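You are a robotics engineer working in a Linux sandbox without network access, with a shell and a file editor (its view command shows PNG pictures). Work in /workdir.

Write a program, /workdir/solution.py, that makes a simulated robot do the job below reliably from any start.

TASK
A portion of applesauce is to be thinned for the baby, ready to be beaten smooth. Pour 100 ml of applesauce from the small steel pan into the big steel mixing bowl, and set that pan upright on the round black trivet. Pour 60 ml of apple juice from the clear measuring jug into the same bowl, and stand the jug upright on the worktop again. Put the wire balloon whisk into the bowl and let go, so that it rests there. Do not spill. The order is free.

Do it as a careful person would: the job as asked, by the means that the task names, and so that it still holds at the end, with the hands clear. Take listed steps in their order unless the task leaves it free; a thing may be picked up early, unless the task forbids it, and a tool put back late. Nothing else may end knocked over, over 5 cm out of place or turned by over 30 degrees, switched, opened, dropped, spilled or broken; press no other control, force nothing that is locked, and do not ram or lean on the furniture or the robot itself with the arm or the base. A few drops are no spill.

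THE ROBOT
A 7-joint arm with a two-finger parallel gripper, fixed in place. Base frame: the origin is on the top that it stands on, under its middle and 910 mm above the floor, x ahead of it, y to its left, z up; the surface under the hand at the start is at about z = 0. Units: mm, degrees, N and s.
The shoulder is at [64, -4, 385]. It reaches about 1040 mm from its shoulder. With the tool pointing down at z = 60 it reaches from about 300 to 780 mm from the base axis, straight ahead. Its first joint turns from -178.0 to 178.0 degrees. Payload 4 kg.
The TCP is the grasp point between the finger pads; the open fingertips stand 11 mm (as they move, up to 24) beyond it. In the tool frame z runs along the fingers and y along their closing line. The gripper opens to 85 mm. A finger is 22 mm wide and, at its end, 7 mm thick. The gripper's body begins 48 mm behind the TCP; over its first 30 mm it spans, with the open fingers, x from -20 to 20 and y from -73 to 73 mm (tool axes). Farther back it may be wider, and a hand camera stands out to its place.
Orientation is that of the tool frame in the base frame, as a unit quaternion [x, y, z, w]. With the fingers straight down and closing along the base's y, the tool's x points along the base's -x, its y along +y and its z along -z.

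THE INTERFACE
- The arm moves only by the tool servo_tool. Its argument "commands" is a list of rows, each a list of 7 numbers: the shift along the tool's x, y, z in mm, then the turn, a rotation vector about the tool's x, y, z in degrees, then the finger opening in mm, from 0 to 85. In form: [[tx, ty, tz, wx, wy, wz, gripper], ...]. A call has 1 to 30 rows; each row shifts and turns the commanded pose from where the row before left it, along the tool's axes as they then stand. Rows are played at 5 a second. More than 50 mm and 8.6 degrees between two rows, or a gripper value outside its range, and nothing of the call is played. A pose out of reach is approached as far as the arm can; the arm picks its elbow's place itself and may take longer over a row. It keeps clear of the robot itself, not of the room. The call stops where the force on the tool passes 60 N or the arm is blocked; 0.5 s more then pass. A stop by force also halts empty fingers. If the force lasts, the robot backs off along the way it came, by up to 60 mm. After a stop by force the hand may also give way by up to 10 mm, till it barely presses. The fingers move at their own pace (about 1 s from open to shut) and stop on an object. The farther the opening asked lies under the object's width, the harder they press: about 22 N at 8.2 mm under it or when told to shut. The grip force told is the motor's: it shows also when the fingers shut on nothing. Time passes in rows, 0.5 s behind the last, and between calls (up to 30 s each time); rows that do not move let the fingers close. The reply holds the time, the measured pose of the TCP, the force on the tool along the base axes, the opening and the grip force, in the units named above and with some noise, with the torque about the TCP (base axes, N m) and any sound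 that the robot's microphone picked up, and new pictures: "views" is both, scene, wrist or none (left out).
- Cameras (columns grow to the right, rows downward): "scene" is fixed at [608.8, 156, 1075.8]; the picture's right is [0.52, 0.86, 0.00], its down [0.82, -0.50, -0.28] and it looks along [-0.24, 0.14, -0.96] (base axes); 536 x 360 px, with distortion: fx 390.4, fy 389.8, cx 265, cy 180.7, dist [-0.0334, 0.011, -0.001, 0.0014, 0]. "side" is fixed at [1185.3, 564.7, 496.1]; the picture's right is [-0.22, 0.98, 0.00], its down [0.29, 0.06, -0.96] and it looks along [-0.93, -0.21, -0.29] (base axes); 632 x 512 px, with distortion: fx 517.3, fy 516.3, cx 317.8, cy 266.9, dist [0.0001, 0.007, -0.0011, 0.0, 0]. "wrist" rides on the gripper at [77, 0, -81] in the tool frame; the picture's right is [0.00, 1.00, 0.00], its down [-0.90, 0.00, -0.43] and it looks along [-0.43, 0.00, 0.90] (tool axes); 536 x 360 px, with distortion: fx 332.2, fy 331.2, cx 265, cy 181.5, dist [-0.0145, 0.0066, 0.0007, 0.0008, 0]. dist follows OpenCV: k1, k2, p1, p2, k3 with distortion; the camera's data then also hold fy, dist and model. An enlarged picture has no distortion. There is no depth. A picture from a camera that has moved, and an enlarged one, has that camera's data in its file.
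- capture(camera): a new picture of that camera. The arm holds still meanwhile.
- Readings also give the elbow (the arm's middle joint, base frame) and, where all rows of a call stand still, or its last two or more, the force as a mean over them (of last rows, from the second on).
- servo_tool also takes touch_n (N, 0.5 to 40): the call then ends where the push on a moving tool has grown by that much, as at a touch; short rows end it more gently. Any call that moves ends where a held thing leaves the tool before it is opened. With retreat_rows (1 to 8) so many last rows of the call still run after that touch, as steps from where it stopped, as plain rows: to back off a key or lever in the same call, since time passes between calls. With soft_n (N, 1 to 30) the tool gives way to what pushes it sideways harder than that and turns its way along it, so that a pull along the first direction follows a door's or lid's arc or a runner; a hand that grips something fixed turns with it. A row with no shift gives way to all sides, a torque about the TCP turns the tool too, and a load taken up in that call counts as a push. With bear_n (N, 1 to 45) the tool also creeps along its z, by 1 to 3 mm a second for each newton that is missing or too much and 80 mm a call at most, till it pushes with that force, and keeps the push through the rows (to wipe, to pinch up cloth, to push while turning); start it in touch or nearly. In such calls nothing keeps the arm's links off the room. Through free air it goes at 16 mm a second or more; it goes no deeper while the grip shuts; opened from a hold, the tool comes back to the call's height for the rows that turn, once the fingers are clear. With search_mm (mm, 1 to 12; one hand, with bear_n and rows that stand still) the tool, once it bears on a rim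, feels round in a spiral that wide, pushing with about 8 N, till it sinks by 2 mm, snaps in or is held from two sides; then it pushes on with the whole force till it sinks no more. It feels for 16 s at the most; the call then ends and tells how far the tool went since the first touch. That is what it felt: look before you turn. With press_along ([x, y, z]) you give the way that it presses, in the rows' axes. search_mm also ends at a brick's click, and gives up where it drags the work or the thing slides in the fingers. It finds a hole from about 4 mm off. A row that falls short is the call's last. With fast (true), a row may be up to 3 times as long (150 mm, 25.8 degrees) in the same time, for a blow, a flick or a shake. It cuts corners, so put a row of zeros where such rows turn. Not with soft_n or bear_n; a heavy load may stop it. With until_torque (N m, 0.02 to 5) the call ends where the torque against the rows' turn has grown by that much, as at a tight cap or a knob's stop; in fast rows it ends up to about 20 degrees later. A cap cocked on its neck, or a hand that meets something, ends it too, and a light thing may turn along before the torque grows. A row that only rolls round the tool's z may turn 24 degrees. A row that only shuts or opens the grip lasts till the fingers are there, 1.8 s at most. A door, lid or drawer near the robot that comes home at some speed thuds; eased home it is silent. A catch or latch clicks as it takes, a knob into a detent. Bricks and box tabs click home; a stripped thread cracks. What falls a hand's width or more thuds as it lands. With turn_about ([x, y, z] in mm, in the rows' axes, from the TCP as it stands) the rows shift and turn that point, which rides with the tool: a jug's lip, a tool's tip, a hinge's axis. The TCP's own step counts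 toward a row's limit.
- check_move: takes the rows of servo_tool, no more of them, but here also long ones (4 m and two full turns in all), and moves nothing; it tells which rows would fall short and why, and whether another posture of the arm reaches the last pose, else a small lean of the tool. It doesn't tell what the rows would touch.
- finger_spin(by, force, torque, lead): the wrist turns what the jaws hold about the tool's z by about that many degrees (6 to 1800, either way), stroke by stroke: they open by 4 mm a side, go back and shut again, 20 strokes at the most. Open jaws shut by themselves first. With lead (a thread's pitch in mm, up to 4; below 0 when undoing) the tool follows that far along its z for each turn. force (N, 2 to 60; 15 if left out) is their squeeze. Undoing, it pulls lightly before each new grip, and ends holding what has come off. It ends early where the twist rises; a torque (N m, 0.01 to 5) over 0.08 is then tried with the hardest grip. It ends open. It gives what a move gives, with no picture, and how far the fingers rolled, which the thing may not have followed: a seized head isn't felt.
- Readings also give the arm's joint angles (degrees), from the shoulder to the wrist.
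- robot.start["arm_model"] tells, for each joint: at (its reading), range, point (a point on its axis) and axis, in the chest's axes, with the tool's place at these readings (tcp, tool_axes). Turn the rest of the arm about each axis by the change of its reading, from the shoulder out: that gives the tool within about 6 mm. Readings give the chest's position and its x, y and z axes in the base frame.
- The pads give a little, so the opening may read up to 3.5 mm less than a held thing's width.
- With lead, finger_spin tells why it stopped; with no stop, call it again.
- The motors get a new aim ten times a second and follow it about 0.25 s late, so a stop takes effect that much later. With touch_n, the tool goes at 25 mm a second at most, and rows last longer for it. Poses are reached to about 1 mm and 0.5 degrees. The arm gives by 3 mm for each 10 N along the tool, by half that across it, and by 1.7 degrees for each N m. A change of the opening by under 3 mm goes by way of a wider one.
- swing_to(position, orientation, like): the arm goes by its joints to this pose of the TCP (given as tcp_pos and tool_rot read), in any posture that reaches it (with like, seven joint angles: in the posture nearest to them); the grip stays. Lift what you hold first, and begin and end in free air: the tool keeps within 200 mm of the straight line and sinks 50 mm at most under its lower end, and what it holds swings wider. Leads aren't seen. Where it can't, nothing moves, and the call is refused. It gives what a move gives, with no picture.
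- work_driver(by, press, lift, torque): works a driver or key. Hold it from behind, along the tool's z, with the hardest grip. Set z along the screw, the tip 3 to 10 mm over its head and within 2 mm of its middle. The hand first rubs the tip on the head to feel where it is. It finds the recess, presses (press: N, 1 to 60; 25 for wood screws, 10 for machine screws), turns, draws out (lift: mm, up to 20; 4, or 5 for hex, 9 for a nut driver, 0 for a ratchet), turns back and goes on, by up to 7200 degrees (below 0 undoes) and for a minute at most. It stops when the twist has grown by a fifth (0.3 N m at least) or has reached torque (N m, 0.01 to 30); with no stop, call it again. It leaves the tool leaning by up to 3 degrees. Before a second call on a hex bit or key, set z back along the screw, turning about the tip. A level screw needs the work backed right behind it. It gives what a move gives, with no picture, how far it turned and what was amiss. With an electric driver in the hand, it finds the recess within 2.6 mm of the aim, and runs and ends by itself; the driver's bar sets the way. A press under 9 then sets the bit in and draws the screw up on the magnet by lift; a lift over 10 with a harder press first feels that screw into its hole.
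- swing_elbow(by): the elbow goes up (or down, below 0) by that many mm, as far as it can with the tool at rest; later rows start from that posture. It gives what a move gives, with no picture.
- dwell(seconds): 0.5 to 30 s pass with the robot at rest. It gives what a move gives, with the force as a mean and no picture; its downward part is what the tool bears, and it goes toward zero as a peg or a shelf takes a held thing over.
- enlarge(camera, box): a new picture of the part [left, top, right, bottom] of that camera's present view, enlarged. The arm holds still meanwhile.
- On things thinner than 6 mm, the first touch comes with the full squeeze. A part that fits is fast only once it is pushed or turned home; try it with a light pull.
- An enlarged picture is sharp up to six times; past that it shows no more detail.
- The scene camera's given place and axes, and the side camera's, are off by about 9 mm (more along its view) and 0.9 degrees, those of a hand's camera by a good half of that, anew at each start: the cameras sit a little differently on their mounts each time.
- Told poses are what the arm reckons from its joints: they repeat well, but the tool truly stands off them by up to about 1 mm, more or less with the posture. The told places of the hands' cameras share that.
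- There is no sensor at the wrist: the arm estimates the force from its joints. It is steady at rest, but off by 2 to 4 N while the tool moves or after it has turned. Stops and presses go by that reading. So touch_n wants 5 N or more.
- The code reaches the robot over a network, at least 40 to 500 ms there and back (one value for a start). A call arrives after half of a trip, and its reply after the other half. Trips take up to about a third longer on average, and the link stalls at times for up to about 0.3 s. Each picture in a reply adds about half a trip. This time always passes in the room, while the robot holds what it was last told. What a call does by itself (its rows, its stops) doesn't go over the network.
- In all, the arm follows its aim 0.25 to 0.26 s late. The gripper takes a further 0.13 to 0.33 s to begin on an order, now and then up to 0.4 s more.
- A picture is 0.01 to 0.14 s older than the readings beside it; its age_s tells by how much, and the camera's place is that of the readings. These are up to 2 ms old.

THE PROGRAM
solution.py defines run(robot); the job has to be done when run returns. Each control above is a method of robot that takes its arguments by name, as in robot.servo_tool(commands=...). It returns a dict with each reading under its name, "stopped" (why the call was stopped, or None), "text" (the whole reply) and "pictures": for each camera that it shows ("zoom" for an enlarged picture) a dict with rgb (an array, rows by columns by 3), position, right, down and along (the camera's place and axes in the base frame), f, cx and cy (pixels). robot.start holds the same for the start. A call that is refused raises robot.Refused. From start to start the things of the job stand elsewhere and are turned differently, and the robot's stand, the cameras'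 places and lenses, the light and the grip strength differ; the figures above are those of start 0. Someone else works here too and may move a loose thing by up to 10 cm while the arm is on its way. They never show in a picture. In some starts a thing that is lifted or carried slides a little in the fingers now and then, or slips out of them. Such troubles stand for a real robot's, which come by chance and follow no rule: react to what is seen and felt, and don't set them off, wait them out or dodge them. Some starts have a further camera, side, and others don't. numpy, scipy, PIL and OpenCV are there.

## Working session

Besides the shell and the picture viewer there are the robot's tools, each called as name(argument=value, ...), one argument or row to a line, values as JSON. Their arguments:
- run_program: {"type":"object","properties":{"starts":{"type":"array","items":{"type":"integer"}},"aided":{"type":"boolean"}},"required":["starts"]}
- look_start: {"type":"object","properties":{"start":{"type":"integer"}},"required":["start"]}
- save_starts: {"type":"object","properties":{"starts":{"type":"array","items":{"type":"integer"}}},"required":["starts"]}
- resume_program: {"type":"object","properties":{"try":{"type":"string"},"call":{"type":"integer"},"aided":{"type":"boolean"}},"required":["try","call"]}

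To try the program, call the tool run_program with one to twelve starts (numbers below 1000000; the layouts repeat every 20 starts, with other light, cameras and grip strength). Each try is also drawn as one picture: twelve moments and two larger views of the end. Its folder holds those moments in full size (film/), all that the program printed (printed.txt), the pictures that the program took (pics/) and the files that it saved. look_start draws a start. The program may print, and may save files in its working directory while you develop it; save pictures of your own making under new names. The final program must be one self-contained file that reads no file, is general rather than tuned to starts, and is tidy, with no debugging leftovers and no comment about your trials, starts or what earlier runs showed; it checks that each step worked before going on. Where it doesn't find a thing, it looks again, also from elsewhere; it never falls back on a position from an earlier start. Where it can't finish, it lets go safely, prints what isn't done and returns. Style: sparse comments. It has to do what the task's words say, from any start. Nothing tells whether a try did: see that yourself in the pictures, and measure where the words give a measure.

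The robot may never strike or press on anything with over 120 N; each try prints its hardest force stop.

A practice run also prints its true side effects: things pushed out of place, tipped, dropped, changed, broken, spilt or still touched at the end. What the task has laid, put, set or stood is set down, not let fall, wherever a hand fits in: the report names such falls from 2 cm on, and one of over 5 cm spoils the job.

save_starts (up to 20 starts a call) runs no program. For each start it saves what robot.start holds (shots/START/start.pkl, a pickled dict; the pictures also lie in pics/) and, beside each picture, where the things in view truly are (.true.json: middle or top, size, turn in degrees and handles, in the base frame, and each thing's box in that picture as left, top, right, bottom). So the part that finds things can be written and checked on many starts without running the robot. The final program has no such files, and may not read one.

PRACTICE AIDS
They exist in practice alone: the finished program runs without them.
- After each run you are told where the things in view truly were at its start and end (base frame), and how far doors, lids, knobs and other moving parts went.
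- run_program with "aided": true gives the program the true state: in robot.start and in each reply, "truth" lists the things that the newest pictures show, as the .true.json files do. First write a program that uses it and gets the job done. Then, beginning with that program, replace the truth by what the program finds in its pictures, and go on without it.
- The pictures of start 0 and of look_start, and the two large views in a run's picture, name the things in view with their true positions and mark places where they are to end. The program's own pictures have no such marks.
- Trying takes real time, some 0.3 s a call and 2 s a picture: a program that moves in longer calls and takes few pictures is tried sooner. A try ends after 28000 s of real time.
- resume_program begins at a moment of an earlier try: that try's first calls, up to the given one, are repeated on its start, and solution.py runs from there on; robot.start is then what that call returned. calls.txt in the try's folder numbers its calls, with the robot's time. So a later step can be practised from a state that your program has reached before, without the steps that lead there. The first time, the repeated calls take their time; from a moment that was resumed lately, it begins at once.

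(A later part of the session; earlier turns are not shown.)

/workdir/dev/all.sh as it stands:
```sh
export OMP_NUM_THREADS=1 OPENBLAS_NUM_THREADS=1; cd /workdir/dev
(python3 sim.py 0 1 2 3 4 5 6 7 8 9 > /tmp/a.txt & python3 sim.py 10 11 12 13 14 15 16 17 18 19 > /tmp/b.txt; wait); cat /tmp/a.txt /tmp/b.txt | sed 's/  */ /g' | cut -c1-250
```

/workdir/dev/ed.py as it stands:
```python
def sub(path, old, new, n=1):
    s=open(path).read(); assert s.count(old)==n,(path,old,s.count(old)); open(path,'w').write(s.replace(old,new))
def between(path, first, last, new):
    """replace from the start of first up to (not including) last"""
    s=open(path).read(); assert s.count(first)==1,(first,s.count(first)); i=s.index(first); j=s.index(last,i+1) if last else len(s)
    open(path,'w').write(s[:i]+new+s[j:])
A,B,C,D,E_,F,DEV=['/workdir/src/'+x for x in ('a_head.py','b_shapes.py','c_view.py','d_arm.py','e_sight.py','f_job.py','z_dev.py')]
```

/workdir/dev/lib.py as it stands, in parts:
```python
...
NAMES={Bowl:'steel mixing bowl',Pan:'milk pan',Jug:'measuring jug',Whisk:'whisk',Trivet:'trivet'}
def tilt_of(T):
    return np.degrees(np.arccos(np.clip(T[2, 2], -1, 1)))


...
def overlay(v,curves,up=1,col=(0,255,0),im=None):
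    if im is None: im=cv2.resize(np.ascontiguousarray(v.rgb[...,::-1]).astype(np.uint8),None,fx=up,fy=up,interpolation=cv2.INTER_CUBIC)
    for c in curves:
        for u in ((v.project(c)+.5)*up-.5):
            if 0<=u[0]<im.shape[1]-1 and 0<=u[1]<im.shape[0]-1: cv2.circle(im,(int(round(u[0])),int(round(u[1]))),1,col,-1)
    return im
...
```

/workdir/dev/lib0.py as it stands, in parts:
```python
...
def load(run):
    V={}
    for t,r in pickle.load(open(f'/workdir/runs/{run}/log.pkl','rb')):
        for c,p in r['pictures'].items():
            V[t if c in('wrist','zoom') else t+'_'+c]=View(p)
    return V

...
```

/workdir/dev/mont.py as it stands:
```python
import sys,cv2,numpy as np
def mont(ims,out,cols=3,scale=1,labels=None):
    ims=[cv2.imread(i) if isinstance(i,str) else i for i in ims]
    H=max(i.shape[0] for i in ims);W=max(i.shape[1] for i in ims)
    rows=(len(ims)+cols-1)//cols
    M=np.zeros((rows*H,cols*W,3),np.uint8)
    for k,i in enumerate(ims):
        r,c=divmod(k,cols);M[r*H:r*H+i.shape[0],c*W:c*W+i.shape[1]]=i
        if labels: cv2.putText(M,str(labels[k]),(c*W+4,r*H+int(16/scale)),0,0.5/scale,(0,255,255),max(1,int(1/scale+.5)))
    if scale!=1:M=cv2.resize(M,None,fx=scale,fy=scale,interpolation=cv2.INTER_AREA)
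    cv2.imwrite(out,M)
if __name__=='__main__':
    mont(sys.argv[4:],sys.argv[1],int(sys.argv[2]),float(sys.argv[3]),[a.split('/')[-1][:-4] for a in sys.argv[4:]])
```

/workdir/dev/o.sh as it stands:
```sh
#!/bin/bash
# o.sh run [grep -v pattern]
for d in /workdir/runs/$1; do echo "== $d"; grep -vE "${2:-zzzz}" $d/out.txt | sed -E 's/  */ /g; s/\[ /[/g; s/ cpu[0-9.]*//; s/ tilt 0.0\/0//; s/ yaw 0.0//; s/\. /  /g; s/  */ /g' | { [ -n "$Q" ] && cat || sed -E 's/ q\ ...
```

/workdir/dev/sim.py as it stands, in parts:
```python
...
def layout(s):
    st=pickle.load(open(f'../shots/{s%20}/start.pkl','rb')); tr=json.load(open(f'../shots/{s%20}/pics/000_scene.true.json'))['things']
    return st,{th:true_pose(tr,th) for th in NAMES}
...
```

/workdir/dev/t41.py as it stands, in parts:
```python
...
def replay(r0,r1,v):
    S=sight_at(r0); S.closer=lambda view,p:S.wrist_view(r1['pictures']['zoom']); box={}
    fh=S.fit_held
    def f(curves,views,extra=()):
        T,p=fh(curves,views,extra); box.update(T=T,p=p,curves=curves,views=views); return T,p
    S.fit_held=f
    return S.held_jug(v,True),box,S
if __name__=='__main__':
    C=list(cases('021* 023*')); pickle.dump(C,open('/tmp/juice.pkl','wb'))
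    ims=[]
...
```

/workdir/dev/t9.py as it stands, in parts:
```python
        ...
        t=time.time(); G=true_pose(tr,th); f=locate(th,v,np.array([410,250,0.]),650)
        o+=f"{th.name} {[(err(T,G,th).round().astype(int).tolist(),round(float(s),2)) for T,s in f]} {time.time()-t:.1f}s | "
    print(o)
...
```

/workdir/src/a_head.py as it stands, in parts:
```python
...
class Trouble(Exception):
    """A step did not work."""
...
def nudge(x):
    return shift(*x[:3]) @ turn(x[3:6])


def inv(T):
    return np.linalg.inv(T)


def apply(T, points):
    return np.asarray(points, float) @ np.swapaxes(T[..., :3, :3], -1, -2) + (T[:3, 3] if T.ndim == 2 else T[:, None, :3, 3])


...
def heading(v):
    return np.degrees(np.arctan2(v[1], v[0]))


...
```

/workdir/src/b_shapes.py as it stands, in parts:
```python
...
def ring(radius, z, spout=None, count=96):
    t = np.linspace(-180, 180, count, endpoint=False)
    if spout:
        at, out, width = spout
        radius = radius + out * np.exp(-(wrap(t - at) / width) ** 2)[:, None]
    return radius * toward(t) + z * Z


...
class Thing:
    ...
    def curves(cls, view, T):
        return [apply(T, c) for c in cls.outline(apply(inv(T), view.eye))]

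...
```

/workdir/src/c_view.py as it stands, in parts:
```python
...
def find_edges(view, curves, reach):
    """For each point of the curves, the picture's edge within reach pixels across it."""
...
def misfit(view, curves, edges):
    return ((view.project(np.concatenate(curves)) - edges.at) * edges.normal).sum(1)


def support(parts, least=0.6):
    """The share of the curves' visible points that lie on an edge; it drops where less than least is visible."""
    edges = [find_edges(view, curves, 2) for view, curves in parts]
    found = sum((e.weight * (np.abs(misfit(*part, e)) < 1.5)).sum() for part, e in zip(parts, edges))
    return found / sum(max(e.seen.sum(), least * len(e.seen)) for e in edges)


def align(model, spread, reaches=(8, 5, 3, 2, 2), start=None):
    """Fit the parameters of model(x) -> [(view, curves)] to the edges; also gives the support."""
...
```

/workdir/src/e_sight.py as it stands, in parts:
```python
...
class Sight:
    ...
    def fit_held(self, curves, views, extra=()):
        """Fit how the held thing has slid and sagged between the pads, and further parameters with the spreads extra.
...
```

```bash
cd /workdir/dev; cat > t42.py <<'EOF'
from t41 import *
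import lib
C=pickle.load(open('/tmp/juice.pkl','rb'))
for run,n,r0,r1,v in C:
    if n==0 and run[-4:] in ('1005','1002','1004'):
        for v0 in (130,140,150,160,170,180):
            try:
                V,b,S=replay(r0,r1,v0)
            except Trouble as e: print(run,v0,e); continue
            parts=[(vw,b['curves'](vw,b['T'],b['p'])) for vw in b['views']]
            each=[[round(support([(vw,[c])],0.01),2) for c in cs] for vw,cs in parts]
            print(run,v,v0,f"V {V:.1f} tilt {tilt_of(b['T']):.1f} sup {support(parts,.3):.2f}",each,b['T'][:3,3])
EOF
python3 t42.py
```

```text
023_start1002 133.4 130 V 133.5 tilt 51.2 sup 0.80 [[np.float64(0.96), np.float64(0.81), np.float64(0.8), np.float64(1.0)], [np.float32(0.0), np.float64(0.68), np.float64(0.51), np.float64(0.68)]] [447.32 274.61 170.59]
023_start1002 133.4 140 V 133.4 tilt 51.2 sup 0.80 [[np.float64(0.96), np.float64(0.81), np.float64(0.8), np.float64(1.0)], [np.float32(0.0), np.float64(0.68), np.float64(0.51), np.float64(0.68)]] [447.32 274.61 170.59]
023_start1002 133.4 150 V 133.5 tilt 51.2 sup 0.81 [[np.float64(0.96), np.float64(0.81), np.float64(0.8), np.float64(1.0)], [np.float32(0.0), np.float64(0.69), np.float64(0.51), np.float64(0.68)]] [447.32 274.61 170.6 ]
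023_start1002 133.4 160 V 133.2 tilt 51.2 sup 0.81 [[np.float64(0.96), np.float64(0.81), np.float64(0.8), np.float64(1.0)], [np.float32(0.0), np.float64(0.71), np.float64(0.51), np.float64(0.68)]] [447.31 274.61 170.6 ]
023_start1002 133.4 170 V 133.4 tilt 51.2 sup 0.80 [[np.float64(0.96), np.float64(0.81), np.float64(0.8), np.float64(1.0)], [np.float32(0.0), np.float64(0.68), np.float64(0.51), np.float64(0.68)]] [447.32 274.61 170.59]
023_start1002 133.4 180 V 133.5 tilt 51.2 sup 0.80 [[np.float64(0.94), np.float64(0.81), np.float64(0.8), np.float64(1.0)], [np.float32(0.0), np.float64(0.68), np.float64(0.51), np.float64(0.68)]] [447.32 274.61 170.59]
023_start1004 151.9 130 V 151.9 tilt 50.9 sup 0.81 [[np.float64(0.94), np.float64(0.88), np.float64(0.73), np.float64(1.0)], [np.float32(0.0), np.float64(0.68), np.float64(0.59), np.float64(0.68)]] [448.42 277.44 169.27]
023_start1004 151.9 140 V 152.0 tilt 50.9 sup 0.81 [[np.float64(0.94), np.float64(0.88), np.float64(0.74), np.float64(1.0)], [np.float32(0.0), np.float64(0.66), np.float64(0.59), np.float64(0.68)]] [448.41 277.44 169.27]
023_start1004 151.9 150 V 152.0 tilt 50.9 sup 0.81 [[np.float64(0.94), np.float64(0.88), np.float64(0.74), np.float64(1.0)], [np.float32(0.0), np.float64(0.68), np.float64(0.59), np.float64(0.68)]] [448.41 277.44 169.27]
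023_start1004 151.9 160 V 152.0 tilt 50.9 sup 0.81 [[np.float64(0.94), np.float64(0.88), np.float64(0.74), np.float64(1.0)], [np.float32(0.0), np.float64(0.68), np.float64(0.59), np.float64(0.68)]] [448.41 277.44 169.27]
023_start1004 151.9 170 V 152.0 tilt 50.9 sup 0.81 [[np.float64(0.94), np.float64(0.88), np.float64(0.73), np.float64(1.0)], [np.float32(0.0), np.float64(0.69), np.float64(0.59), np.float64(0.68)]] [448.41 277.44 169.26]
023_start1004 151.9 180 V 152.0 tilt 50.9 sup 0.81 [[np.float64(0.94), np.float64(0.88), np.float64(0.73), np.float64(1.0)], [np.float32(0.0), np.float64(0.68), np.float64(0.59), np.float64(0.68)]] [448.41 277.44 169.27]
023_start1005 161.6 130 V 157.0 tilt 50.7 sup 0.76 [[np.float64(1.0), np.float64(0.65), np.float64(0.7), np.float64(0.97)], [np.float32(0.0), np.float64(0.66), np.float64(0.43), np.float64(0.76)]] [222.2  544.86 168.1 ]
023_start1005 161.6 140 V 150.4 tilt 51.7 sup 0.84 [[np.float64(1.0), np.float64(0.67), np.float64(0.85), np.float64(0.97)], [np.float32(0.0), np.float64(0.69), np.float64(1.0), np.float64(0.94)]] [221.89 546.42 169.75]
023_start1005 161.6 150 V 150.4 tilt 51.7 sup 0.84 [[np.float64(1.0), np.float64(0.67), np.float64(0.85), np.float64(0.97)], [np.float32(0.0), np.float64(0.69), np.float64(1.0), np.float64(0.94)]] [221.89 546.42 169.75]
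023_start1005 161.6 160 V 150.4 tilt 51.7 sup 0.84 [[np.float64(1.0), np.float64(0.67), np.float64(0.85), np.float64(0.97)], [np.float32(0.0), np.float64(0.69), np.float64(1.0), np.float64(0.94)]] [221.89 546.43 169.75]
023_start1005 161.6 170 V 162.3 tilt 50.0 sup 0.79 [[np.float64(0.97), np.float64(0.68), np.float64(0.72), np.float64(0.94)], [np.float32(0.0), np.float64(0.69), np.float64(0.51), np.float64(0.97)]] [223.61 544.74 167.1 ]
023_start1005 161.6 180 V 162.4 tilt 50.0 sup 0.80 [[np.float64(0.97), np.float64(0.69), np.float64(0.73), np.float64(0.94)], [np.float32(0.0), np.float64(0.7), np.float64(0.58), np.float64(0.94)]] [223.67 544.75 167.1 ]
```

```bash
cd /workdir/dev; cat > t43.py <<'EOF'
from t41 import *
C=pickle.load(open('/tmp/juice.pkl','rb'))
ims=[]
for run,n,r0,r1,v in C:
    if n==0 and run[-4:]=='1005':
        for v0 in (150,175):
            V,b,S=replay(r0,r1,v0)
            row=[overlay(vw,b['curves'](vw,b['T'],b['p']),up=600/vw.size[1]) for vw in b['views']]
            print([vw.size for vw in b['views']])
            ims.append(np.hstack([cv2.resize(i,(880,600)) for i in row]))
cv2.imwrite('/tmp/m6.png',np.vstack(ims))
EOF
python3 t43.py
```

```text
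[array([536, 360]), array([536, 357])]
[array([536, 360]), array([536, 357])]
```

View /tmp/m6.png

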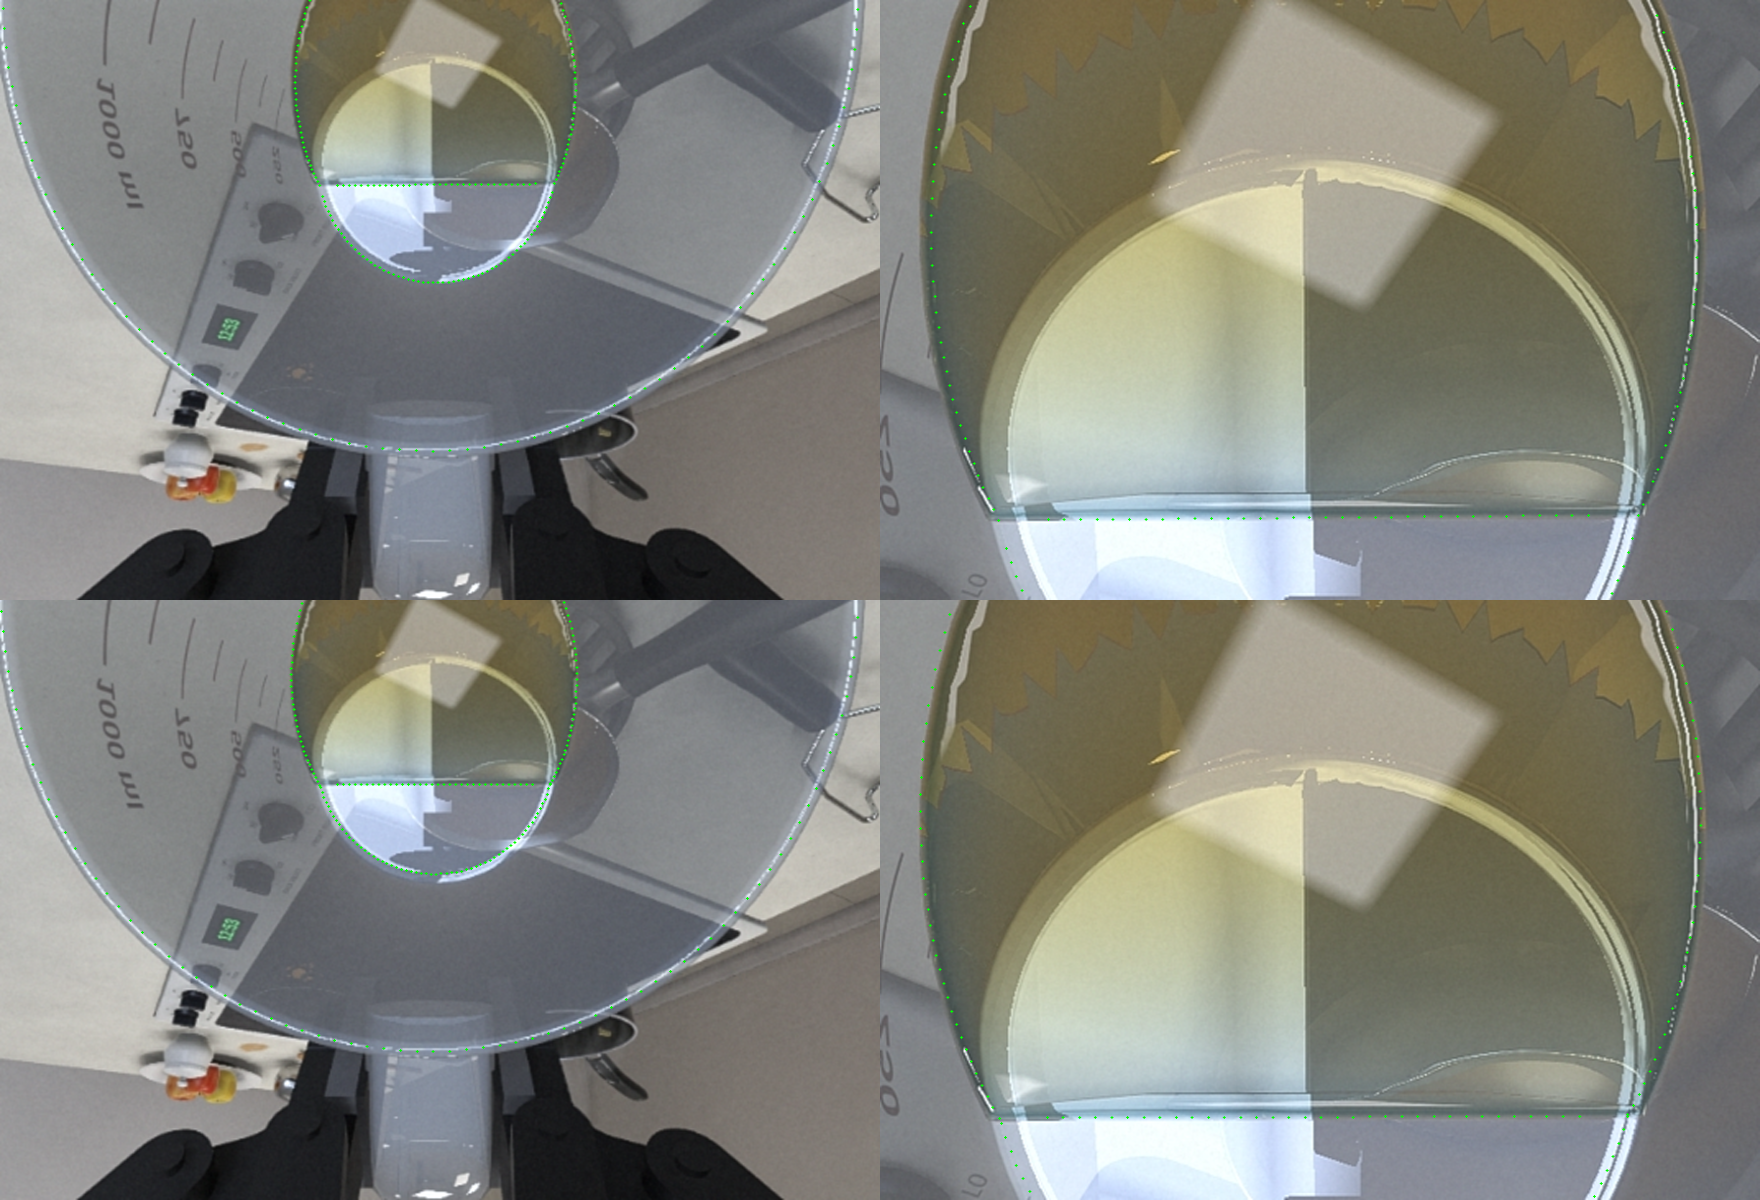

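```bash
cd /workdir/dev; cat > t44.py <<'EOF'
from t41 import *
C=pickle.load(open('/tmp/juice.pkl','rb'))
rs=np.arange(41,51,0.5)
print(rs)
for run,n,r0,r1,v in C:
    if n<2:
        V,b,S=replay(r0,r1,min(v,150))
        vw=b['views'][0]; T=b['T']
        out=[]
        for r in (43.8,47.5):
            c=[apply(T,ring(r,4,count=144)[42:-41])]
            e=find_edges(vw,c,2); m=misfit(vw,c,e)
            out.append((round(float(support([(vw,c)])),2),[round(float(np.median(p)),1) for p in np.array_split(m,3)]))
        print(run,n,round(V,1),round(tilt_of(T),1),round(tilt_of(S.arm.tool@inv(r0['grip'])),1),out)
EOF
python3 t44.py
```

```text
[41.  41.5 42.  42.5 43.  43.5 44.  44.5 45.  45.5 46.  46.5 47.  47.5 48.  48.5 49.  49.5 50.  50.5]
021_start120 0 149.6 51.3 51.8 [(0.2, [-0.9, 2.1, 1.8]), (0.72, [2.1, -0.1, 0.4])]
021_start120 1 105.7 52.3 52.5 [(0.2, [0.5, 1.8, 1.6]), (0.79, [0.5, -0.0, 0.3])]
021_start121 0 149.7 54.6 52.2 [(0.25, [0.8, -0.1, 0.7]), (0.93, [-0.1, 0.1, 1.1])]
021_start121 1 109.5 51.8 51.9 [(0.4, [1.7, 0.5, 1.2]), (0.66, [-0.2, -0.1, 1.3])]
021_start124 0 151.5 51.3 52.0 [(0.23, [1.2, 1.5, 1.7]), (0.61, [1.9, 0.2, -0.1])]
021_start124 1 107.0 52.1 51.9 [(0.18, [-0.8, 1.5, 1.8]), (0.52, [2.2, 0.3, 0.7])]
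021_start126 0 148.6 51.7 51.8 [(0.29, [-1.1, 0.1, 1.9]), (0.79, [-1.0, 0.5, 0.6])]
021_start126 1 112.4 51.8 52.0 [(0.3, [1.7, 0.4, 1.7]), (0.83, [-1.0, 0.9, 0.8])]
021_start127 0 153.3 50.6 52.2 [(0.15, [1.7, -0.2, 0.9]), (0.64, [2.2, 0.8, 0.0])]
021_start127 1 108.8 52.2 51.8 [(0.25, [0.5, 1.7, 1.2]), (0.54, [1.7, 0.1, -0.2])]
021_start131 0 151.4 51.2 51.8 [(0.49, [0.3, 0.4, -0.3]), (0.75, [-0.0, -1.2, 1.3])]
021_start131 1 108.1 51.9 51.7 [(0.47, [0.3, 0.1, 0.4]), (0.82, [-0.2, -0.8, 1.1])]
021_start133 0 151.1 51.6 52.3 [(0.33, [1.7, 0.1, 1.5]), (0.75, [-0.1, -1.4, 1.3])]
021_start133 1 108.8 51.6 51.6 [(0.39, [0.1, 0.4, 0.9]), (0.62, [-0.3, 0.1, 1.4])]
021_start136 0 150.7 51.5 51.9 [(0.17, [1.7, 1.2, 1.1]), (0.74, [-0.2, -0.0, 0.6])]
021_start136 1 153.2 52.2 52.1 [(0.21, [-0.5, 1.1, 1.5]), (0.87, [0.1, -0.3, 0.0])]
023_start1002 0 133.5 51.2 51.9 [(0.37, [0.2, 1.0, 1.7]), (0.8, [-0.0, 0.5, -0.1])]
023_start1002 1 89.8 52.1 51.6 [(0.21, [1.7, 1.5, 1.5]), (0.64, [2.2, -0.1, 0.6])]
023_start1003 0 149.8 51.7 51.8 [(0.21, [0.3, 1.8, 1.2]), (0.75, [0.2, 0.0, 0.5])]
023_start1003 1 105.2 51.5 51.5 [(0.24, [-0.9, 1.7, 0.7]), (0.75, [0.4, 0.0, 0.6])]
023_start1004 0 152.0 50.9 52.1 [(0.1, [1.8, 1.7, 1.7]), (0.74, [-0.3, 0.4, 0.0])]
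023_start1004 1 96.6 52.7 51.9 [(0.24, [1.7, 0.7, 1.9]), (0.8, [0.1, 0.3, 0.5])]
023_start1005 0 150.4 51.7 52.1 [(0.84, [1.1, 0.6, 0.4]), (0.85, [0.6, -0.3, -0.1])]
023_start1005 1 108.6 52.6 52.1 [(0.3, [0.5, 1.7, 1.7]), (0.62, [1.6, -0.9, -0.3])]
023_start1010 0 151.4 52.5 52.4 [(0.24, [-1.0, 0.8, 1.7]), (0.67, [2.1, 0.0, 0.4])]
023_start1010 1 119.6 47.8 52.1 [(0.5, [-1.1, 0.7, -0.5]), (1.0, [-0.3, 0.0, -0.3])]
023_start1011 0 151.3 51.5 52.0 [(0.31, [-0.1, 0.6, 1.7]), (0.76, [-0.3, 1.0, 1.1])]
023_start1011 1 109.2 52.2 52.1 [(0.11, [-0.3, 1.8, 1.7]), (0.8, [-0.5, -0.4, 1.1])]
```

```bash
cd /workdir/dev; python3 - <<'EOF'
from ed import *
between(E_,"    def fit_held(self","    def held_pan",'''    def fit_held(self, curves, views, extra=()):
        """Fit how the held thing has slid and sagged between the pads, and further parameters with the spreads extra.

        curves(view, T, parameters) are its edges at pose T. Gives the pose as seen and the parameters.
        """
        tool, pose = self.arm.tool, self.arm.pose
        spread, fits = [4, 1, 4, 1, 6, 1, *extra], []

        def placed(x):
            return tool @ nudge(x) @ inv(tool) @ pose

        def model(x, views=views):
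            return [(view, curves(view, placed(x), x[6:])) for view in views]

        def best():
            return max(fits, key=lambda item: item[1])

        for slide, sag in product((0, 6, 12), (0, -6, 6, -13, -20)):
            start = np.r_[-slide * tool[2, :3] * (1, 0, 1), sag * Y, np.zeros(len(extra))]
            x, _ = align(lambda x: model(x, views[:1]), spread, (14, 8, 5), start)
            fits.append(align(model, spread, (5, 3, 2, 2), x))
            if best()[1] > 0.75:
                break
        for sag in (-1.6, 1.6, -0.8, 0.8) * (len(views) - 1):  # glints double some edges
            fits.append(align(model, spread, (3, 2, 2), best()[0] + sag * np.r_[JIT, Y, [RISE]]))
        x, fit = best()
        if fit < 0.45:
            raise Trouble(f"the {self.arm.held.name} is not seen to sit well in the fingers")
        self.arm.grip = inv(placed(x[:6] * (1, 0, 1, 0, 1, 0))) @ tool
        self.fits = fits
        return placed(x), x[6:]

''')
EOF
cat > t45.py <<'EOF'
from t41 import *
import lib
lib.JIT=np.zeros(3); lib.RISE=0
C=pickle.load(open('/tmp/juice.pkl','rb'))
for run,n,r0,r1,v in C:
    if n==0 and run[-4:] in ('1005',):
        for v0 in (130,150,175):
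            V,b,S=replay(r0,r1,v0)
            print(v0,V); [print('  ',x,round(f,3)) for x,f in S.fits]
EOF
python3 t45.py
```

```text
130 151.62726372958917
   [-0.76 -0.08  1.74 -0.29  1.39 -1.12  3.34] 0.764
   [-0.15 -0.19  1.67 -0.06  0.12 -0.48  2.63] 0.833
   [-0.51 -0.16  2.08 -0.04  2.01 -0.92  2.84] 0.775
   [-0.32 -0.24  1.75  0.12  0.13 -0.34  2.48] 0.846
   [-0.69 -0.06  2.34  0.36  1.02 -0.06  1.95] 0.722
150 151.63690189847574
   [-0.28 -0.13  0.59 -0.05  0.34 -0.9  -0.07] 0.835
   [-0.36 -0.23  1.77  0.11  0.14 -0.35 -0.16] 0.845
   [-0.97 -0.21  2.51  0.06  2.12 -0.81  0.02] 0.75
   [-0.33 -0.24  1.76  0.12  0.14 -0.33 -0.13] 0.847
   [-0.57 -0.05  2.19  0.38  0.91 -0.04 -0.65] 0.72
175 152.5601554242048
   [-1.12 -0.26  2.52  0.21  2.04 -0.68 -2.06] 0.798
   [-0.23 -0.26  1.75  0.19  0.16 -0.28 -3.03] 0.853
   [-0.66 -0.23  2.21  0.16  2.05 -0.73 -2.9 ] 0.761
   [-0.32 -0.24  1.75  0.12  0.13 -0.34 -3.15] 0.844
   [-0.3  -0.07  1.98  0.39  0.79 -0.04 -3.61] 0.74
```

```bash
cd /workdir/dev; cat > t45.py <<'EOF'
from t41 import *
import lib
lib.JIT=np.zeros(3); lib.RISE=0
C=pickle.load(open('/tmp/juice.pkl','rb'))
for run,n,r0,r1,v in C[int(sys.argv[1])::2]:
        out=[]
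        for k in (0.85,1,1.17):
            t=time.time();V,b,S=replay(r0,r1,k*min(v,150))
            out.append(f"{V:.1f} t{tilt_of(b['T']):.1f} s{max(f for x,f in S.fits):.2f}")
        print(run,n,v,' | '.join(out),f'{time.time()-t:.1f}s')
EOF
export OMP_NUM_THREADS=1 OPENBLAS_NUM_THREADS=1; (python3 t45.py 0 >/tmp/a.txt & python3 t45.py 1 > /tmp/b.txt; wait); sort /tmp/a.txt /tmp/b.txt
```

```text
021_start120 0 149.7 149.7 t51.3 s0.90 | 149.7 t51.3 s0.90 | 149.7 t51.3 s0.90 0.9s
021_start120 1 105.7 104.1 t52.4 s0.90 | 104.1 t52.4 s0.90 | 104.1 t52.4 s0.89 1.2s
021_start120 2 106.0 104.8 t52.0 s0.90 | 104.8 t52.0 s0.90 | 106.5 t51.9 s0.90 1.2s
021_start120 3 92.5 92.5 t51.9 s0.89 | 90.5 t52.0 s0.89 | 92.5 t51.9 s0.89 1.2s
021_start121 0 149.7 149.6 t54.6 s0.93 | 149.8 t54.6 s0.93 | 149.8 t54.6 s0.93 0.9s
021_start121 1 109.5 109.5 t51.8 s0.87 | 110.3 t51.8 s0.89 | 109.5 t51.8 s0.87 1.3s
021_start121 2 93.2 93.2 t52.1 s0.89 | 93.2 t52.1 s0.89 | 93.2 t52.1 s0.89 0.9s
021_start124 0 151.5 151.5 t51.3 s0.76 | 151.5 t51.3 s0.76 | 151.4 t51.3 s0.76 1.0s
021_start124 1 107.0 103.4 t52.4 s0.80 | 103.4 t52.4 s0.80 | 103.4 t52.4 s0.80 1.2s
021_start124 2 95.7 95.8 t52.4 s0.79 | 90.4 t52.6 s0.82 | 90.3 t52.6 s0.83 1.3s
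021_start124 3 92.3 90.5 t52.3 s0.77 | 90.6 t52.3 s0.78 | 90.5 t52.3 s0.77 1.3s
021_start126 0 148.9 149.0 t51.7 s0.90 | 148.6 t51.7 s0.90 | 148.6 t51.8 s0.89 1.4s
021_start126 1 112.4 112.2 t51.8 s0.93 | 112.4 t51.8 s0.93 | 112.4 t51.8 s0.93 1.3s
021_start126 2 93.8 93.5 t51.9 s0.91 | 92.8 t52.0 s0.91 | 92.8 t52.0 s0.91 1.4s
021_start126 3 86.3 86.4 t51.8 s0.90 | 86.3 t51.8 s0.91 | 86.4 t51.8 s0.90 0.9s
021_start127 0 153.2 153.1 t50.6 s0.79 | 153.0 t50.6 s0.78 | 153.1 t50.6 s0.78 1.0s
021_start127 1 108.8 108.9 t52.2 s0.77 | 108.8 t52.2 s0.77 | 106.4 t52.2 s0.80 1.4s
021_start127 2 98.4 98.4 t51.2 s0.78 | 98.5 t51.3 s0.78 | 98.4 t51.3 s0.78 1.2s
021_start127 3 91.2 91.1 t51.8 s0.77 | 91.1 t51.8 s0.76 | 91.1 t51.8 s0.76 1.2s
021_start131 0 151.2 151.5 t51.2 s0.90 | 151.4 t51.2 s0.90 | 151.2 t51.2 s0.90 1.2s
021_start131 1 108.1 108.1 t51.9 s0.93 | 108.1 t51.9 s0.93 | 108.1 t51.9 s0.93 1.1s
021_start131 2 95.0 95.0 t51.7 s0.91 | 95.0 t51.7 s0.91 | 95.0 t51.7 s0.92 1.1s
021_start133 0 151.0 151.1 t51.6 s0.88 | 151.2 t51.6 s0.89 | 151.0 t51.6 s0.89 1.0s
021_start133 1 108.8 108.9 t51.6 s0.85 | 108.8 t51.6 s0.85 | 108.9 t51.6 s0.85 1.1s
021_start133 2 91.6 91.6 t51.9 s0.89 | 91.6 t51.8 s0.88 | 91.6 t51.8 s0.88 1.2s
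021_start136 0 149.7 149.7 t51.5 s0.88 | 149.4 t51.5 s0.87 | 149.9 t51.5 s0.87 1.2s
021_start136 1 153.2 153.1 t52.4 s0.88 | 153.5 t52.4 s0.88 | 153.5 t52.4 s0.88 1.2s
021_start136 2 114.0 114.0 t51.3 s0.84 | 113.9 t51.3 s0.84 | 113.9 t51.3 s0.84 1.2s
021_start136 3 96.4 94.0 t51.7 s0.89 | 94.1 t51.7 s0.91 | 96.6 t52.1 s0.87 1.1s
021_start136 4 91.9 89.6 t51.7 s0.85 | 89.6 t51.7 s0.85 | 89.6 t51.7 s0.85 1.3s
023_start1002 0 133.4 131.8 t51.1 s0.82 | 131.8 t51.1 s0.82 | 131.8 t51.1 s0.82 1.2s
023_start1002 1 89.8 87.1 t52.3 s0.88 | 87.3 t52.3 s0.88 | 87.1 t52.3 s0.87 1.0s
023_start1002 2 77.0 81.3 t51.6 s0.86 | 81.4 t51.7 s0.86 | 81.3 t51.6 s0.86 1.2s
023_start1003 0 149.8 149.9 t51.7 s0.87 | 149.9 t51.7 s0.86 | 150.2 t51.7 s0.87 1.1s
023_start1003 1 105.2 105.2 t51.5 s0.87 | 105.2 t51.5 s0.87 | 105.2 t51.5 s0.87 1.1s
023_start1003 2 102.5 99.3 t51.1 s0.83 | 99.3 t51.1 s0.83 | 99.3 t51.1 s0.83 1.1s
023_start1003 3 90.7 90.7 t51.8 s0.87 | 90.4 t51.8 s0.88 | 90.7 t51.8 s0.86 1.0s
023_start1004 0 151.9 151.8 t50.9 s0.83 | 151.9 t50.9 s0.82 | 147.7 t51.0 s0.83 1.2s
023_start1004 1 96.6 94.1 t52.6 s0.90 | 94.7 t52.7 s0.89 | 94.7 t52.7 s0.89 0.9s
023_start1004 2 93.3 93.7 t51.4 s0.84 | 93.3 t51.5 s0.84 | 93.2 t51.5 s0.84 1.1s
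023_start1005 0 161.6 151.6 t52.0 s0.85 | 151.6 t52.0 s0.85 | 152.3 t51.9 s0.86 1.2s
023_start1005 1 108.6 103.5 t53.5 s0.92 | 103.8 t53.4 s0.92 | 103.8 t53.4 s0.91 0.9s
023_start1005 2 100.0 96.3 t52.9 s0.90 | 96.1 t52.9 s0.90 | 96.1 t52.9 s0.91 1.2s
023_start1010 0 153.2 153.3 t52.6 s0.82 | 153.3 t52.6 s0.82 | 149.3 t52.6 s0.82 1.4s
023_start1010 1 119.8 120.7 t48.0 s0.88 | 123.5 t48.0 s0.87 | 124.4 t48.2 s0.89 1.3s
023_start1010 2 95.7 95.6 t51.9 s0.80 | 95.6 t51.9 s0.80 | 95.6 t51.9 s0.80 1.2s
023_start1011 0 151.3 151.3 t51.5 s0.87 | 151.3 t51.5 s0.87 | 151.2 t51.5 s0.87 1.2s
023_start1011 1 109.2 109.2 t52.2 s0.91 | 109.2 t52.2 s0.91 | 109.2 t52.2 s0.91 1.3s
023_start1011 2 91.4 91.4 t52.0 s0.88 | 91.4 t52.0 s0.88 | 91.4 t52.0 s0.88 0.8s
```

```bash
cd /workdir/dev; python3 - <<'EOF'
from ed import *
between(E_,"        for slide, sag in product((0, 6, 12)","    def held_pan",'''        def slid(slide, sag):
            return np.r_[-slide * tool[2, :3] * (1, 0, 1), sag * Y, np.zeros(len(extra))]

        for start in product((0, 6, 12), (0, -6, 6, -13, -20)):
            x, _ = align(lambda x: model(x, views[:1]), spread, (14, 8, 5), slid(*start))
            fits.append(align(model, spread, (5, 3, 2, 2), x))
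            if best()[1] > 0.75:
                break
        for sag in (-1.6, 1.6, -0.8, 0.8) if views[1:] else ():  # from close by, glints double some edges
            fits.append(align(model, spread, (3, 2, 2), best()[0] + slid(0, sag)))
        x, fit = best()
        if fit < 0.45:
            raise Trouble(f"the {self.arm.held.name} is not seen to sit well in the fingers")
        self.arm.grip = inv(placed(x[:6] * (1, 0, 1, 0, 1, 0))) @ tool
        return placed(x), x[6:]

''')
EOF
cd /workdir; grep -h "whisk moved" runs/02[013]*/out.txt runs/01[6-9]*/out.txt | cut -c1-150; sh dev/o.sh '023_start1002' ' lid moved' | tail -50
```

```text
    !! #180 t444 whisk moved [510. 420.  27.] -90.0 -> [510. 357.  27.] -90.0 tilt 0
    !! #205 t498 whisk moved [338. 439. 103.] -121.0 -> [337. 436.  98.] -120.0 tilt 39
    !! #134 t382 whisk moved [325. 442. 106.] -106.0 -> [329. 440.  98.] -107.0 tilt 40
    !! #124 t330 whisk moved [326. 442. 107.] -105.0 -> [328. 441.  98.] -106.0 tilt 39
    !! #129 t326 whisk moved [510. 420.  27.] -90.0 -> [513. 440.  27.] -90.0 tilt 0
    !! #130 t327 whisk moved [513. 440.  27.] -90.0 -> [521. 502.  27.] -90.0 tilt 0
    !! #153 t379 whisk moved [340. 435. 106.] -120.0 -> [340. 435.  98.] -120.0 tilt 39
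    !! #189 t477 whisk moved [340. 438. 107.] -121.0 -> [338. 436.  98.] -121.0 tilt 39
    !! #122 t313 whisk moved [350. 428. 107.] -136.0 -> [348. 428.  98.] -135.0 tilt 39
    !! #133 t379 whisk moved [339. 438. 107.] -120.0 -> [339. 436.  98.] -121.0 tilt 39
    !! #178 t486 whisk moved [340. 488. 107.] -120.0 -> [343. 483.  98.] -121.0 tilt 39
    !! #164 t400 whisk moved [510. 420.  27.] -90.0 -> [461. 387.  14.] -93.0 tilt 171
    !! #162 t420 whisk moved [323. 443. 108.] -106.0 -> [321. 442.  98.] -105.0 tilt 40
    !! #119 t333 whisk moved [339. 437. 107.] -121.0 -> [339. 435.  98.] -121.0 tilt 39
    !! #191 t495 whisk moved [326. 442. 106.] -105.0 -> [327. 441.  98.] -106.0 tilt 39
    !! #180 t422 whisk moved [339. 437. 107.] -121.0 -> [339. 436.  98.] -121.0 tilt 39
    !! #136 t328 whisk moved [536. 391.  27.] -86.0 -> [493. 431.  27.] -87.0 tilt 0
    !! #137 t329 whisk moved [493. 431.  27.] -87.0 -> [466. 458.  27.] -87.0 tilt 0
    !! #160 t381 whisk moved [269. 431. 106.] -46.0 -> [273. 429.  98.] -47.0 tilt 39
    !! #161 t368 whisk moved [341. 438. 107.] -121.0 -> [340. 435.  98.] -122.0 tilt 39
    !! #159 t411 whisk moved [323. 442. 101.] -106.0 -> [326. 441.  97.] -108.0 tilt 39
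    !! #135 t331 whisk moved [326. 444. 108.] -106.0 -> [327. 441.  98.] -107.0 tilt 39
    !! #166 t415 whisk moved [340. 490. 108.] -121.0 -> [338. 486.  98.] -121.0 tilt 39
    !! #171 t479 whisk moved [339. 439. 109.] -122.0 -> [338. 436.  98.] -122.0 tilt 39
    !! #190 t445 whisk moved [341. 439. 108.] -121.0 -> [339. 435.  98.] -121.0 tilt 39
    !! #150 t364 whisk moved [325. 493. 108.] -106.0 -> [324. 491.  98.] -105.0 tilt 40
    !! #179 t417 whisk moved [338. 435. 106.] -121.0 -> [338. 435.  98.] -121.0 tilt 38
    !! #153 t385 whisk moved [325. 444. 109.] -107.0 -> [327. 441.  98.] -107.0 tilt 39
    !! #188 t452 whisk moved [340. 437. 108.] -121.0 -> [339. 435.  98.] -121.0 tilt 39
    !! #165 t413 whisk moved [341. 485. 104.] -124.0 -> [344. 484.  96.] -125.0 tilt 58
 #123 t295 fit_held [-2.] err [-0.1 0.9 0.4] yaw 0.2 tilt 0.5/0 gap 21.2
 #125 t301 bring_to_bowl -40
 #126 t302 fit_held [-0.] err [-0.1 0 -0.3] tilt 0.1/0 gap 21.2
 #128 t303 watch mixing bowl 0.0 err [1.4 1.4 0 ]
 #130 t308 fit_held [-2.2] err [0.6 0.4 -0 ] yaw -0.3 tilt 37.3/37 gap 21.2
 #133 t314 fit_held [-4.1] err [0.5 0.6 0.1] yaw -0.4 tilt 51.2/51 gap 21.2
 #133 t314 measure_juice before 133.4 left 133.4 lead -2.50
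 #138 t329 fit_held [0.2] err [-0.3 0.6 0.7] yaw -0.0 tilt 52.1/52 gap 21.2
 #138 t329 measure_juice before 133.4 left 89.8 lead -2.50
apple juice in the bowl: 44 ml
 #143 t344 fit_held [1.] err [0.6 1.1 0.7] yaw -0.3 tilt 52.2/52 gap 21.2
 #143 t344 measure_juice before 133.4 left 77.0 lead -2.52
apple juice in the bowl: 56 ml
 #145 t349 fit_held [0.1] err [0.2 0.3 0.3] yaw -0.2 tilt 0.5/0 gap 21.2
 #147 t356 fit_held [6.6] err [-0.3 1 -5.2] yaw -0.6 tilt 1.0/0 gap 21.2
 #151 t366 let_go
 #156 t379 find jug err [0.6 0.9 0 ] yaw 1.5
 #158 t384 find mixing bowl err [0.9 0.8 0 ]
 #158 t384 whisk_rests False
 #160 t390 find whisk err [-0.7 -7.6 0 ]
 #163 t397 recheck whisk err [-0.7 -7.6 0 ]
 !! #164 t400 whisk moved [510 420 27.] -90.0 -> [461 387 14.] -93.0 tilt 171
whisk: the whisk is no longer where it was
 #170 t413 find mixing bowl err [0.9 0.6 0 ]
 #170 t413 whisk_rests False
 #174 t424 find whisk err [2.3 -2.6 13 ] yaw -3.0 tilt 0.0/172
whisk: the arm finds no clear way
 #176 t431 find mixing bowl err [0.8 0.7 0 ]
 #176 t431 whisk_rests False
 #178 t437 find whisk err [2.3 -6.6 13 ] yaw -1.0 tilt 0.0/172
whisk: the arm finds no clear way
 #180 t444 find mixing bowl err [0.8 0.7 0 ]
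 #180 t444 whisk_rests False
 #182 t450 find whisk err [2.3 -2.6 13 ] yaw -3.0 tilt 0.0/172
whisk: the arm finds no clear way
 #184 t457 find mixing bowl err [0.9 0.8 0 ]
 #184 t457 whisk_rests False
 #189 t472 find whisk err [1.6 -6 13 ] yaw -1.0 tilt 0.0/172
whisk: the arm finds no clear way
 #191 t482 find mixing bowl err [-0.2 0.5 0 ]
 #191 t482 whisk_rests False
 #203 t522 find whisk err [1.6 -1.3 13 ] yaw -3.0 tilt 0.0/172
whisk: the arm finds no clear way
 #205 t527 find mixing bowl err [-0 1 0.]
 #205 t527 whisk_rests False
 #232 t628 whisk>find>home_in>look_at>aim>swing: the force on the tool passed its limit at 60 N (the readings are from after the stop); the commanded pose is now the measured one ['the forea
 #233 t629 whisk>find>guesses>aim>swing: the force on the tool passed its limit at 60 N (the readings are from after the stop); the commanded pose is now the measured one ['the forearm leant
whisk: the whisk was not found
Not done: resting the whisk in the bowl
end 233 629.1
```

```bash
cd /workdir/dev; python3 - <<'EOF'
from sim import *
for s in range(20):
    st,W=layout(s)
    print(s,np.array(st['chest position'][:2]),' '.join(f"{th.name[:4]}{W[th][:2,3].round().astype(int)}{'' if th.round else round(heading(W[th][:,0]))}" for th in NAMES))
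ims=[cv2.resize(cv2.imread(f'../shots/{s}/pics/000_scene.png'),None,fx=1.15,fy=1.15) for s in (0,2,3,7,8,13)]
cv2.imwrite('/tmp/m6.png',np.vstack([np.hstack(ims[:3]),np.hstack(ims[3:])]))
EOF
sh all.sh
```

```text
0 [ 0.1 -0.1] mixi[310 390] pan[521 153]-167 jug[359 706]52 whis[510 420]-90 triv[130 610]
1 [-0.1  0.1] mixi[310 390] pan[358 -10]25 jug[413 705]-103 whis[503 397]-80 triv[130 610]
2 [ 0.2 -0.1] mixi[310 390] pan[427  49]-103 jug[393 708]-22 whis[510 420]-90 triv[130 610]
3 [ 0.2 -0. ] mixi[310 390] pan[410  36]-49 jug[362 715]4 whis[510 420]-90 triv[130 610]
4 [ 0. -0.] mixi[310 390] pan[485 125]-94 jug[409 693]-91 whis[510 420]-90 triv[130 610]
5 [0.1 0. ] mixi[310 390] pan[397 134]-35 jug[480 671]61 whis[510 420]-90 triv[130 610]
6 [ 0. -0.] mixi[310 390] pan[462 104]-86 jug[474 676]155 whis[510 420]-90 triv[130 610]
7 [-0.1 -0.1] mixi[310 390] pan[490  26]172 jug[340 732]3 whis[510 420]-90 triv[130 610]
8 [-0.2 -0.1] mixi[310 440] pan[500 100]155 jug[489 773]-2 whis[510 470]-90 triv[130 660]
9 [ 0. -0.] mixi[310 390] pan[456 -15]79 jug[465 739]-62 whis[510 420]-90 triv[130 610]
10 [-0.1  0. ] mixi[310 390] pan[356 156]-10 jug[370 704]46 whis[514 436]-78 triv[130 610]
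11 [-0.2 -0. ] mixi[310 390] pan[371 106]-60 jug[448 737]-130 whis[536 391]-86 triv[130 610]
12 [-0.2 -0.1] mixi[310 440] pan[396 139]-39 jug[383 736]36 whis[510 470]-90 triv[130 660]
13 [-0.1 -0.1] mixi[310 390] pan[499  97]-136 jug[424 719]-89 whis[510 420]-90 triv[210 641]
14 [-0.  0.] mixi[310 390] pan[398  41]-67 jug[438 711]76 whis[510 420]-90 triv[130 610]
15 [ 0.1 -0.2] mixi[310 390] pan[495  76]-101 jug[393 697]156 whis[544 502]-90 triv[130 610]
16 [-0.1  0. ] mixi[310 440] pan[498 100]-180 jug[438 755]-111 whis[510 470]-90 triv[130 660]
17 [-0.1 -0.1] mixi[310 390] pan[435 131]-95 jug[406 680]56 whis[510 420]-90 triv[130 610]
18 [ 0.  -0.1] mixi[310 390] pan[376 100]-70 jug[408 715]-24 whis[510 420]-90 triv[130 610]
19 [0.1 0. ] mixi[310 440] pan[378 198]-65 jug[388 764]164 whis[510 470]-90 triv[130 660]
0 304s J3max82 P90@-167 put@-107 P48@-107 pour-30 put@-100 J70@52 put[329 631]@-73 J72@-73 pour-40 put[329 616]@-48 W90@-90 put@-135 [] 7
1 269s J3max83 P90@25 put@-65 P48@-65 pour-30 put@-100 J72@-103 pour-40 put[368 615]@-60 W90@-80 put@-120 [] 6
2 272s J3max82 P48@-103 pour-30 put@-100 J70@-22 put[363 617]@-76 J72@-76 pour-40 put[363 603]@-48 W90@-90 put@-135 [] 5
3 273s J3max83 P48@-49 pour-20 put@-100 J70@4 put[332 625]@-74 J72@-74 pour-40 put[332 610]@-48 W90@-90 put@-135 [] 6
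4 235s J3max82 P48@-94 pour-30 put@-100 J72@-91 pour-40 put[364 618]@-60 W90@-90 put@-135 [] 5
5 275s J3max81 P48@-35 pour-20 put@-100 J70@61 put[390 611]@-158 J72@-158 pour120 put[390 596]@168 W90@-90 put@-135 [] 6
6 273s J3max82 P48@-86 pour-30 put@-100 J70@155 put[369 616]@-137 J72@-137 pour-30 put[369 601]@-48 W90@-90 put@-135 [] 6
7 317s J3max82 P90@172 put@-68 P48@-68 pour-30 put@-100 J70@3 put[325 627]@-73 J72@-73 pour-40 put[325 612]@-48 W90@-90 put@-135 [] 7
8 315s J3max67 P90@155 put@-70 P48@-70 pour-30 put@-100 J55@-2 put[369 668]@-75 J72@-75 pour-30 put[369 653]@-48 W90@-90 put@-120 [] 6
9 308s J3max82 P90@79 put@-71 P48@-71 pour-30 put@-100 J70@-62 put[360 619]@-76 J72@-76 pour-40 put[360 604]@-48 W90@-90 put@-135 [] 6
10 273s J3max83 P48@-10 pour-40 put@-100 J70@46 put[325 629]@-73 J72@-73 pour-40 put[325 614]@-48 W78@-78 put@-120 [] 5
11 236s J3max82 P48@-60 pour-30 put@-100 J72@-130 pour-30 put[373 618]@-60 W90@-86 put@-135 [] 4
12 274s J3max68 P48@-39 pour-30 put@-100 J70@36 put[338 676]@-72 J72@-72 pour-30 put[323 661]@-48 W90@-90 put@-120 [] 6
13 263s J3max74 P90@-136 put@-106 P48@-106 pour-30 put@-116 J72@-89 pour-40 put[394 599]@-60 W90@-90 put@-135 [] 5
14 275s J3max82 P48@-67 pour-30 put@-100 J70@76 put[348 622]@-155 J72@-155 pour120 put[348 607]@168 W90@-90 put@-135 [] 7
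15 275s J3max81 P48@-101 pour-30 put@-100 J70@156 put[348 622]@-135 J72@-135 pour-30 put[363 607]@-60 W78@-90 put@-0 [] 6
16 280s J3max70 P90@-180 put@-60 P48@-60 pour-30 put@-100 J72@-111 pour-30 put[378 665]@-48 W90@-90 put@-120 [] 5
17 274s J3max81 P48@-95 pour-30 put@-100 J70@56 put[361 620]@-76 J72@-76 pour-40 put[361 605]@-48 W90@-90 put@-135 [] 7
18 273s J3max82 P48@-70 pour-30 put@-100 J70@-24 put[333 625]@-114 J72@-114 pour-30 put[333 610]@-48 W90@-90 put@-135 [] 6
19 273s J3max68 P48@-65 pour-30 put@-100 J70@164 put[328 674]@-132 J72@-132 pour-30 put[313 659]@-36 W90@-90 put@-120 [] 6
```

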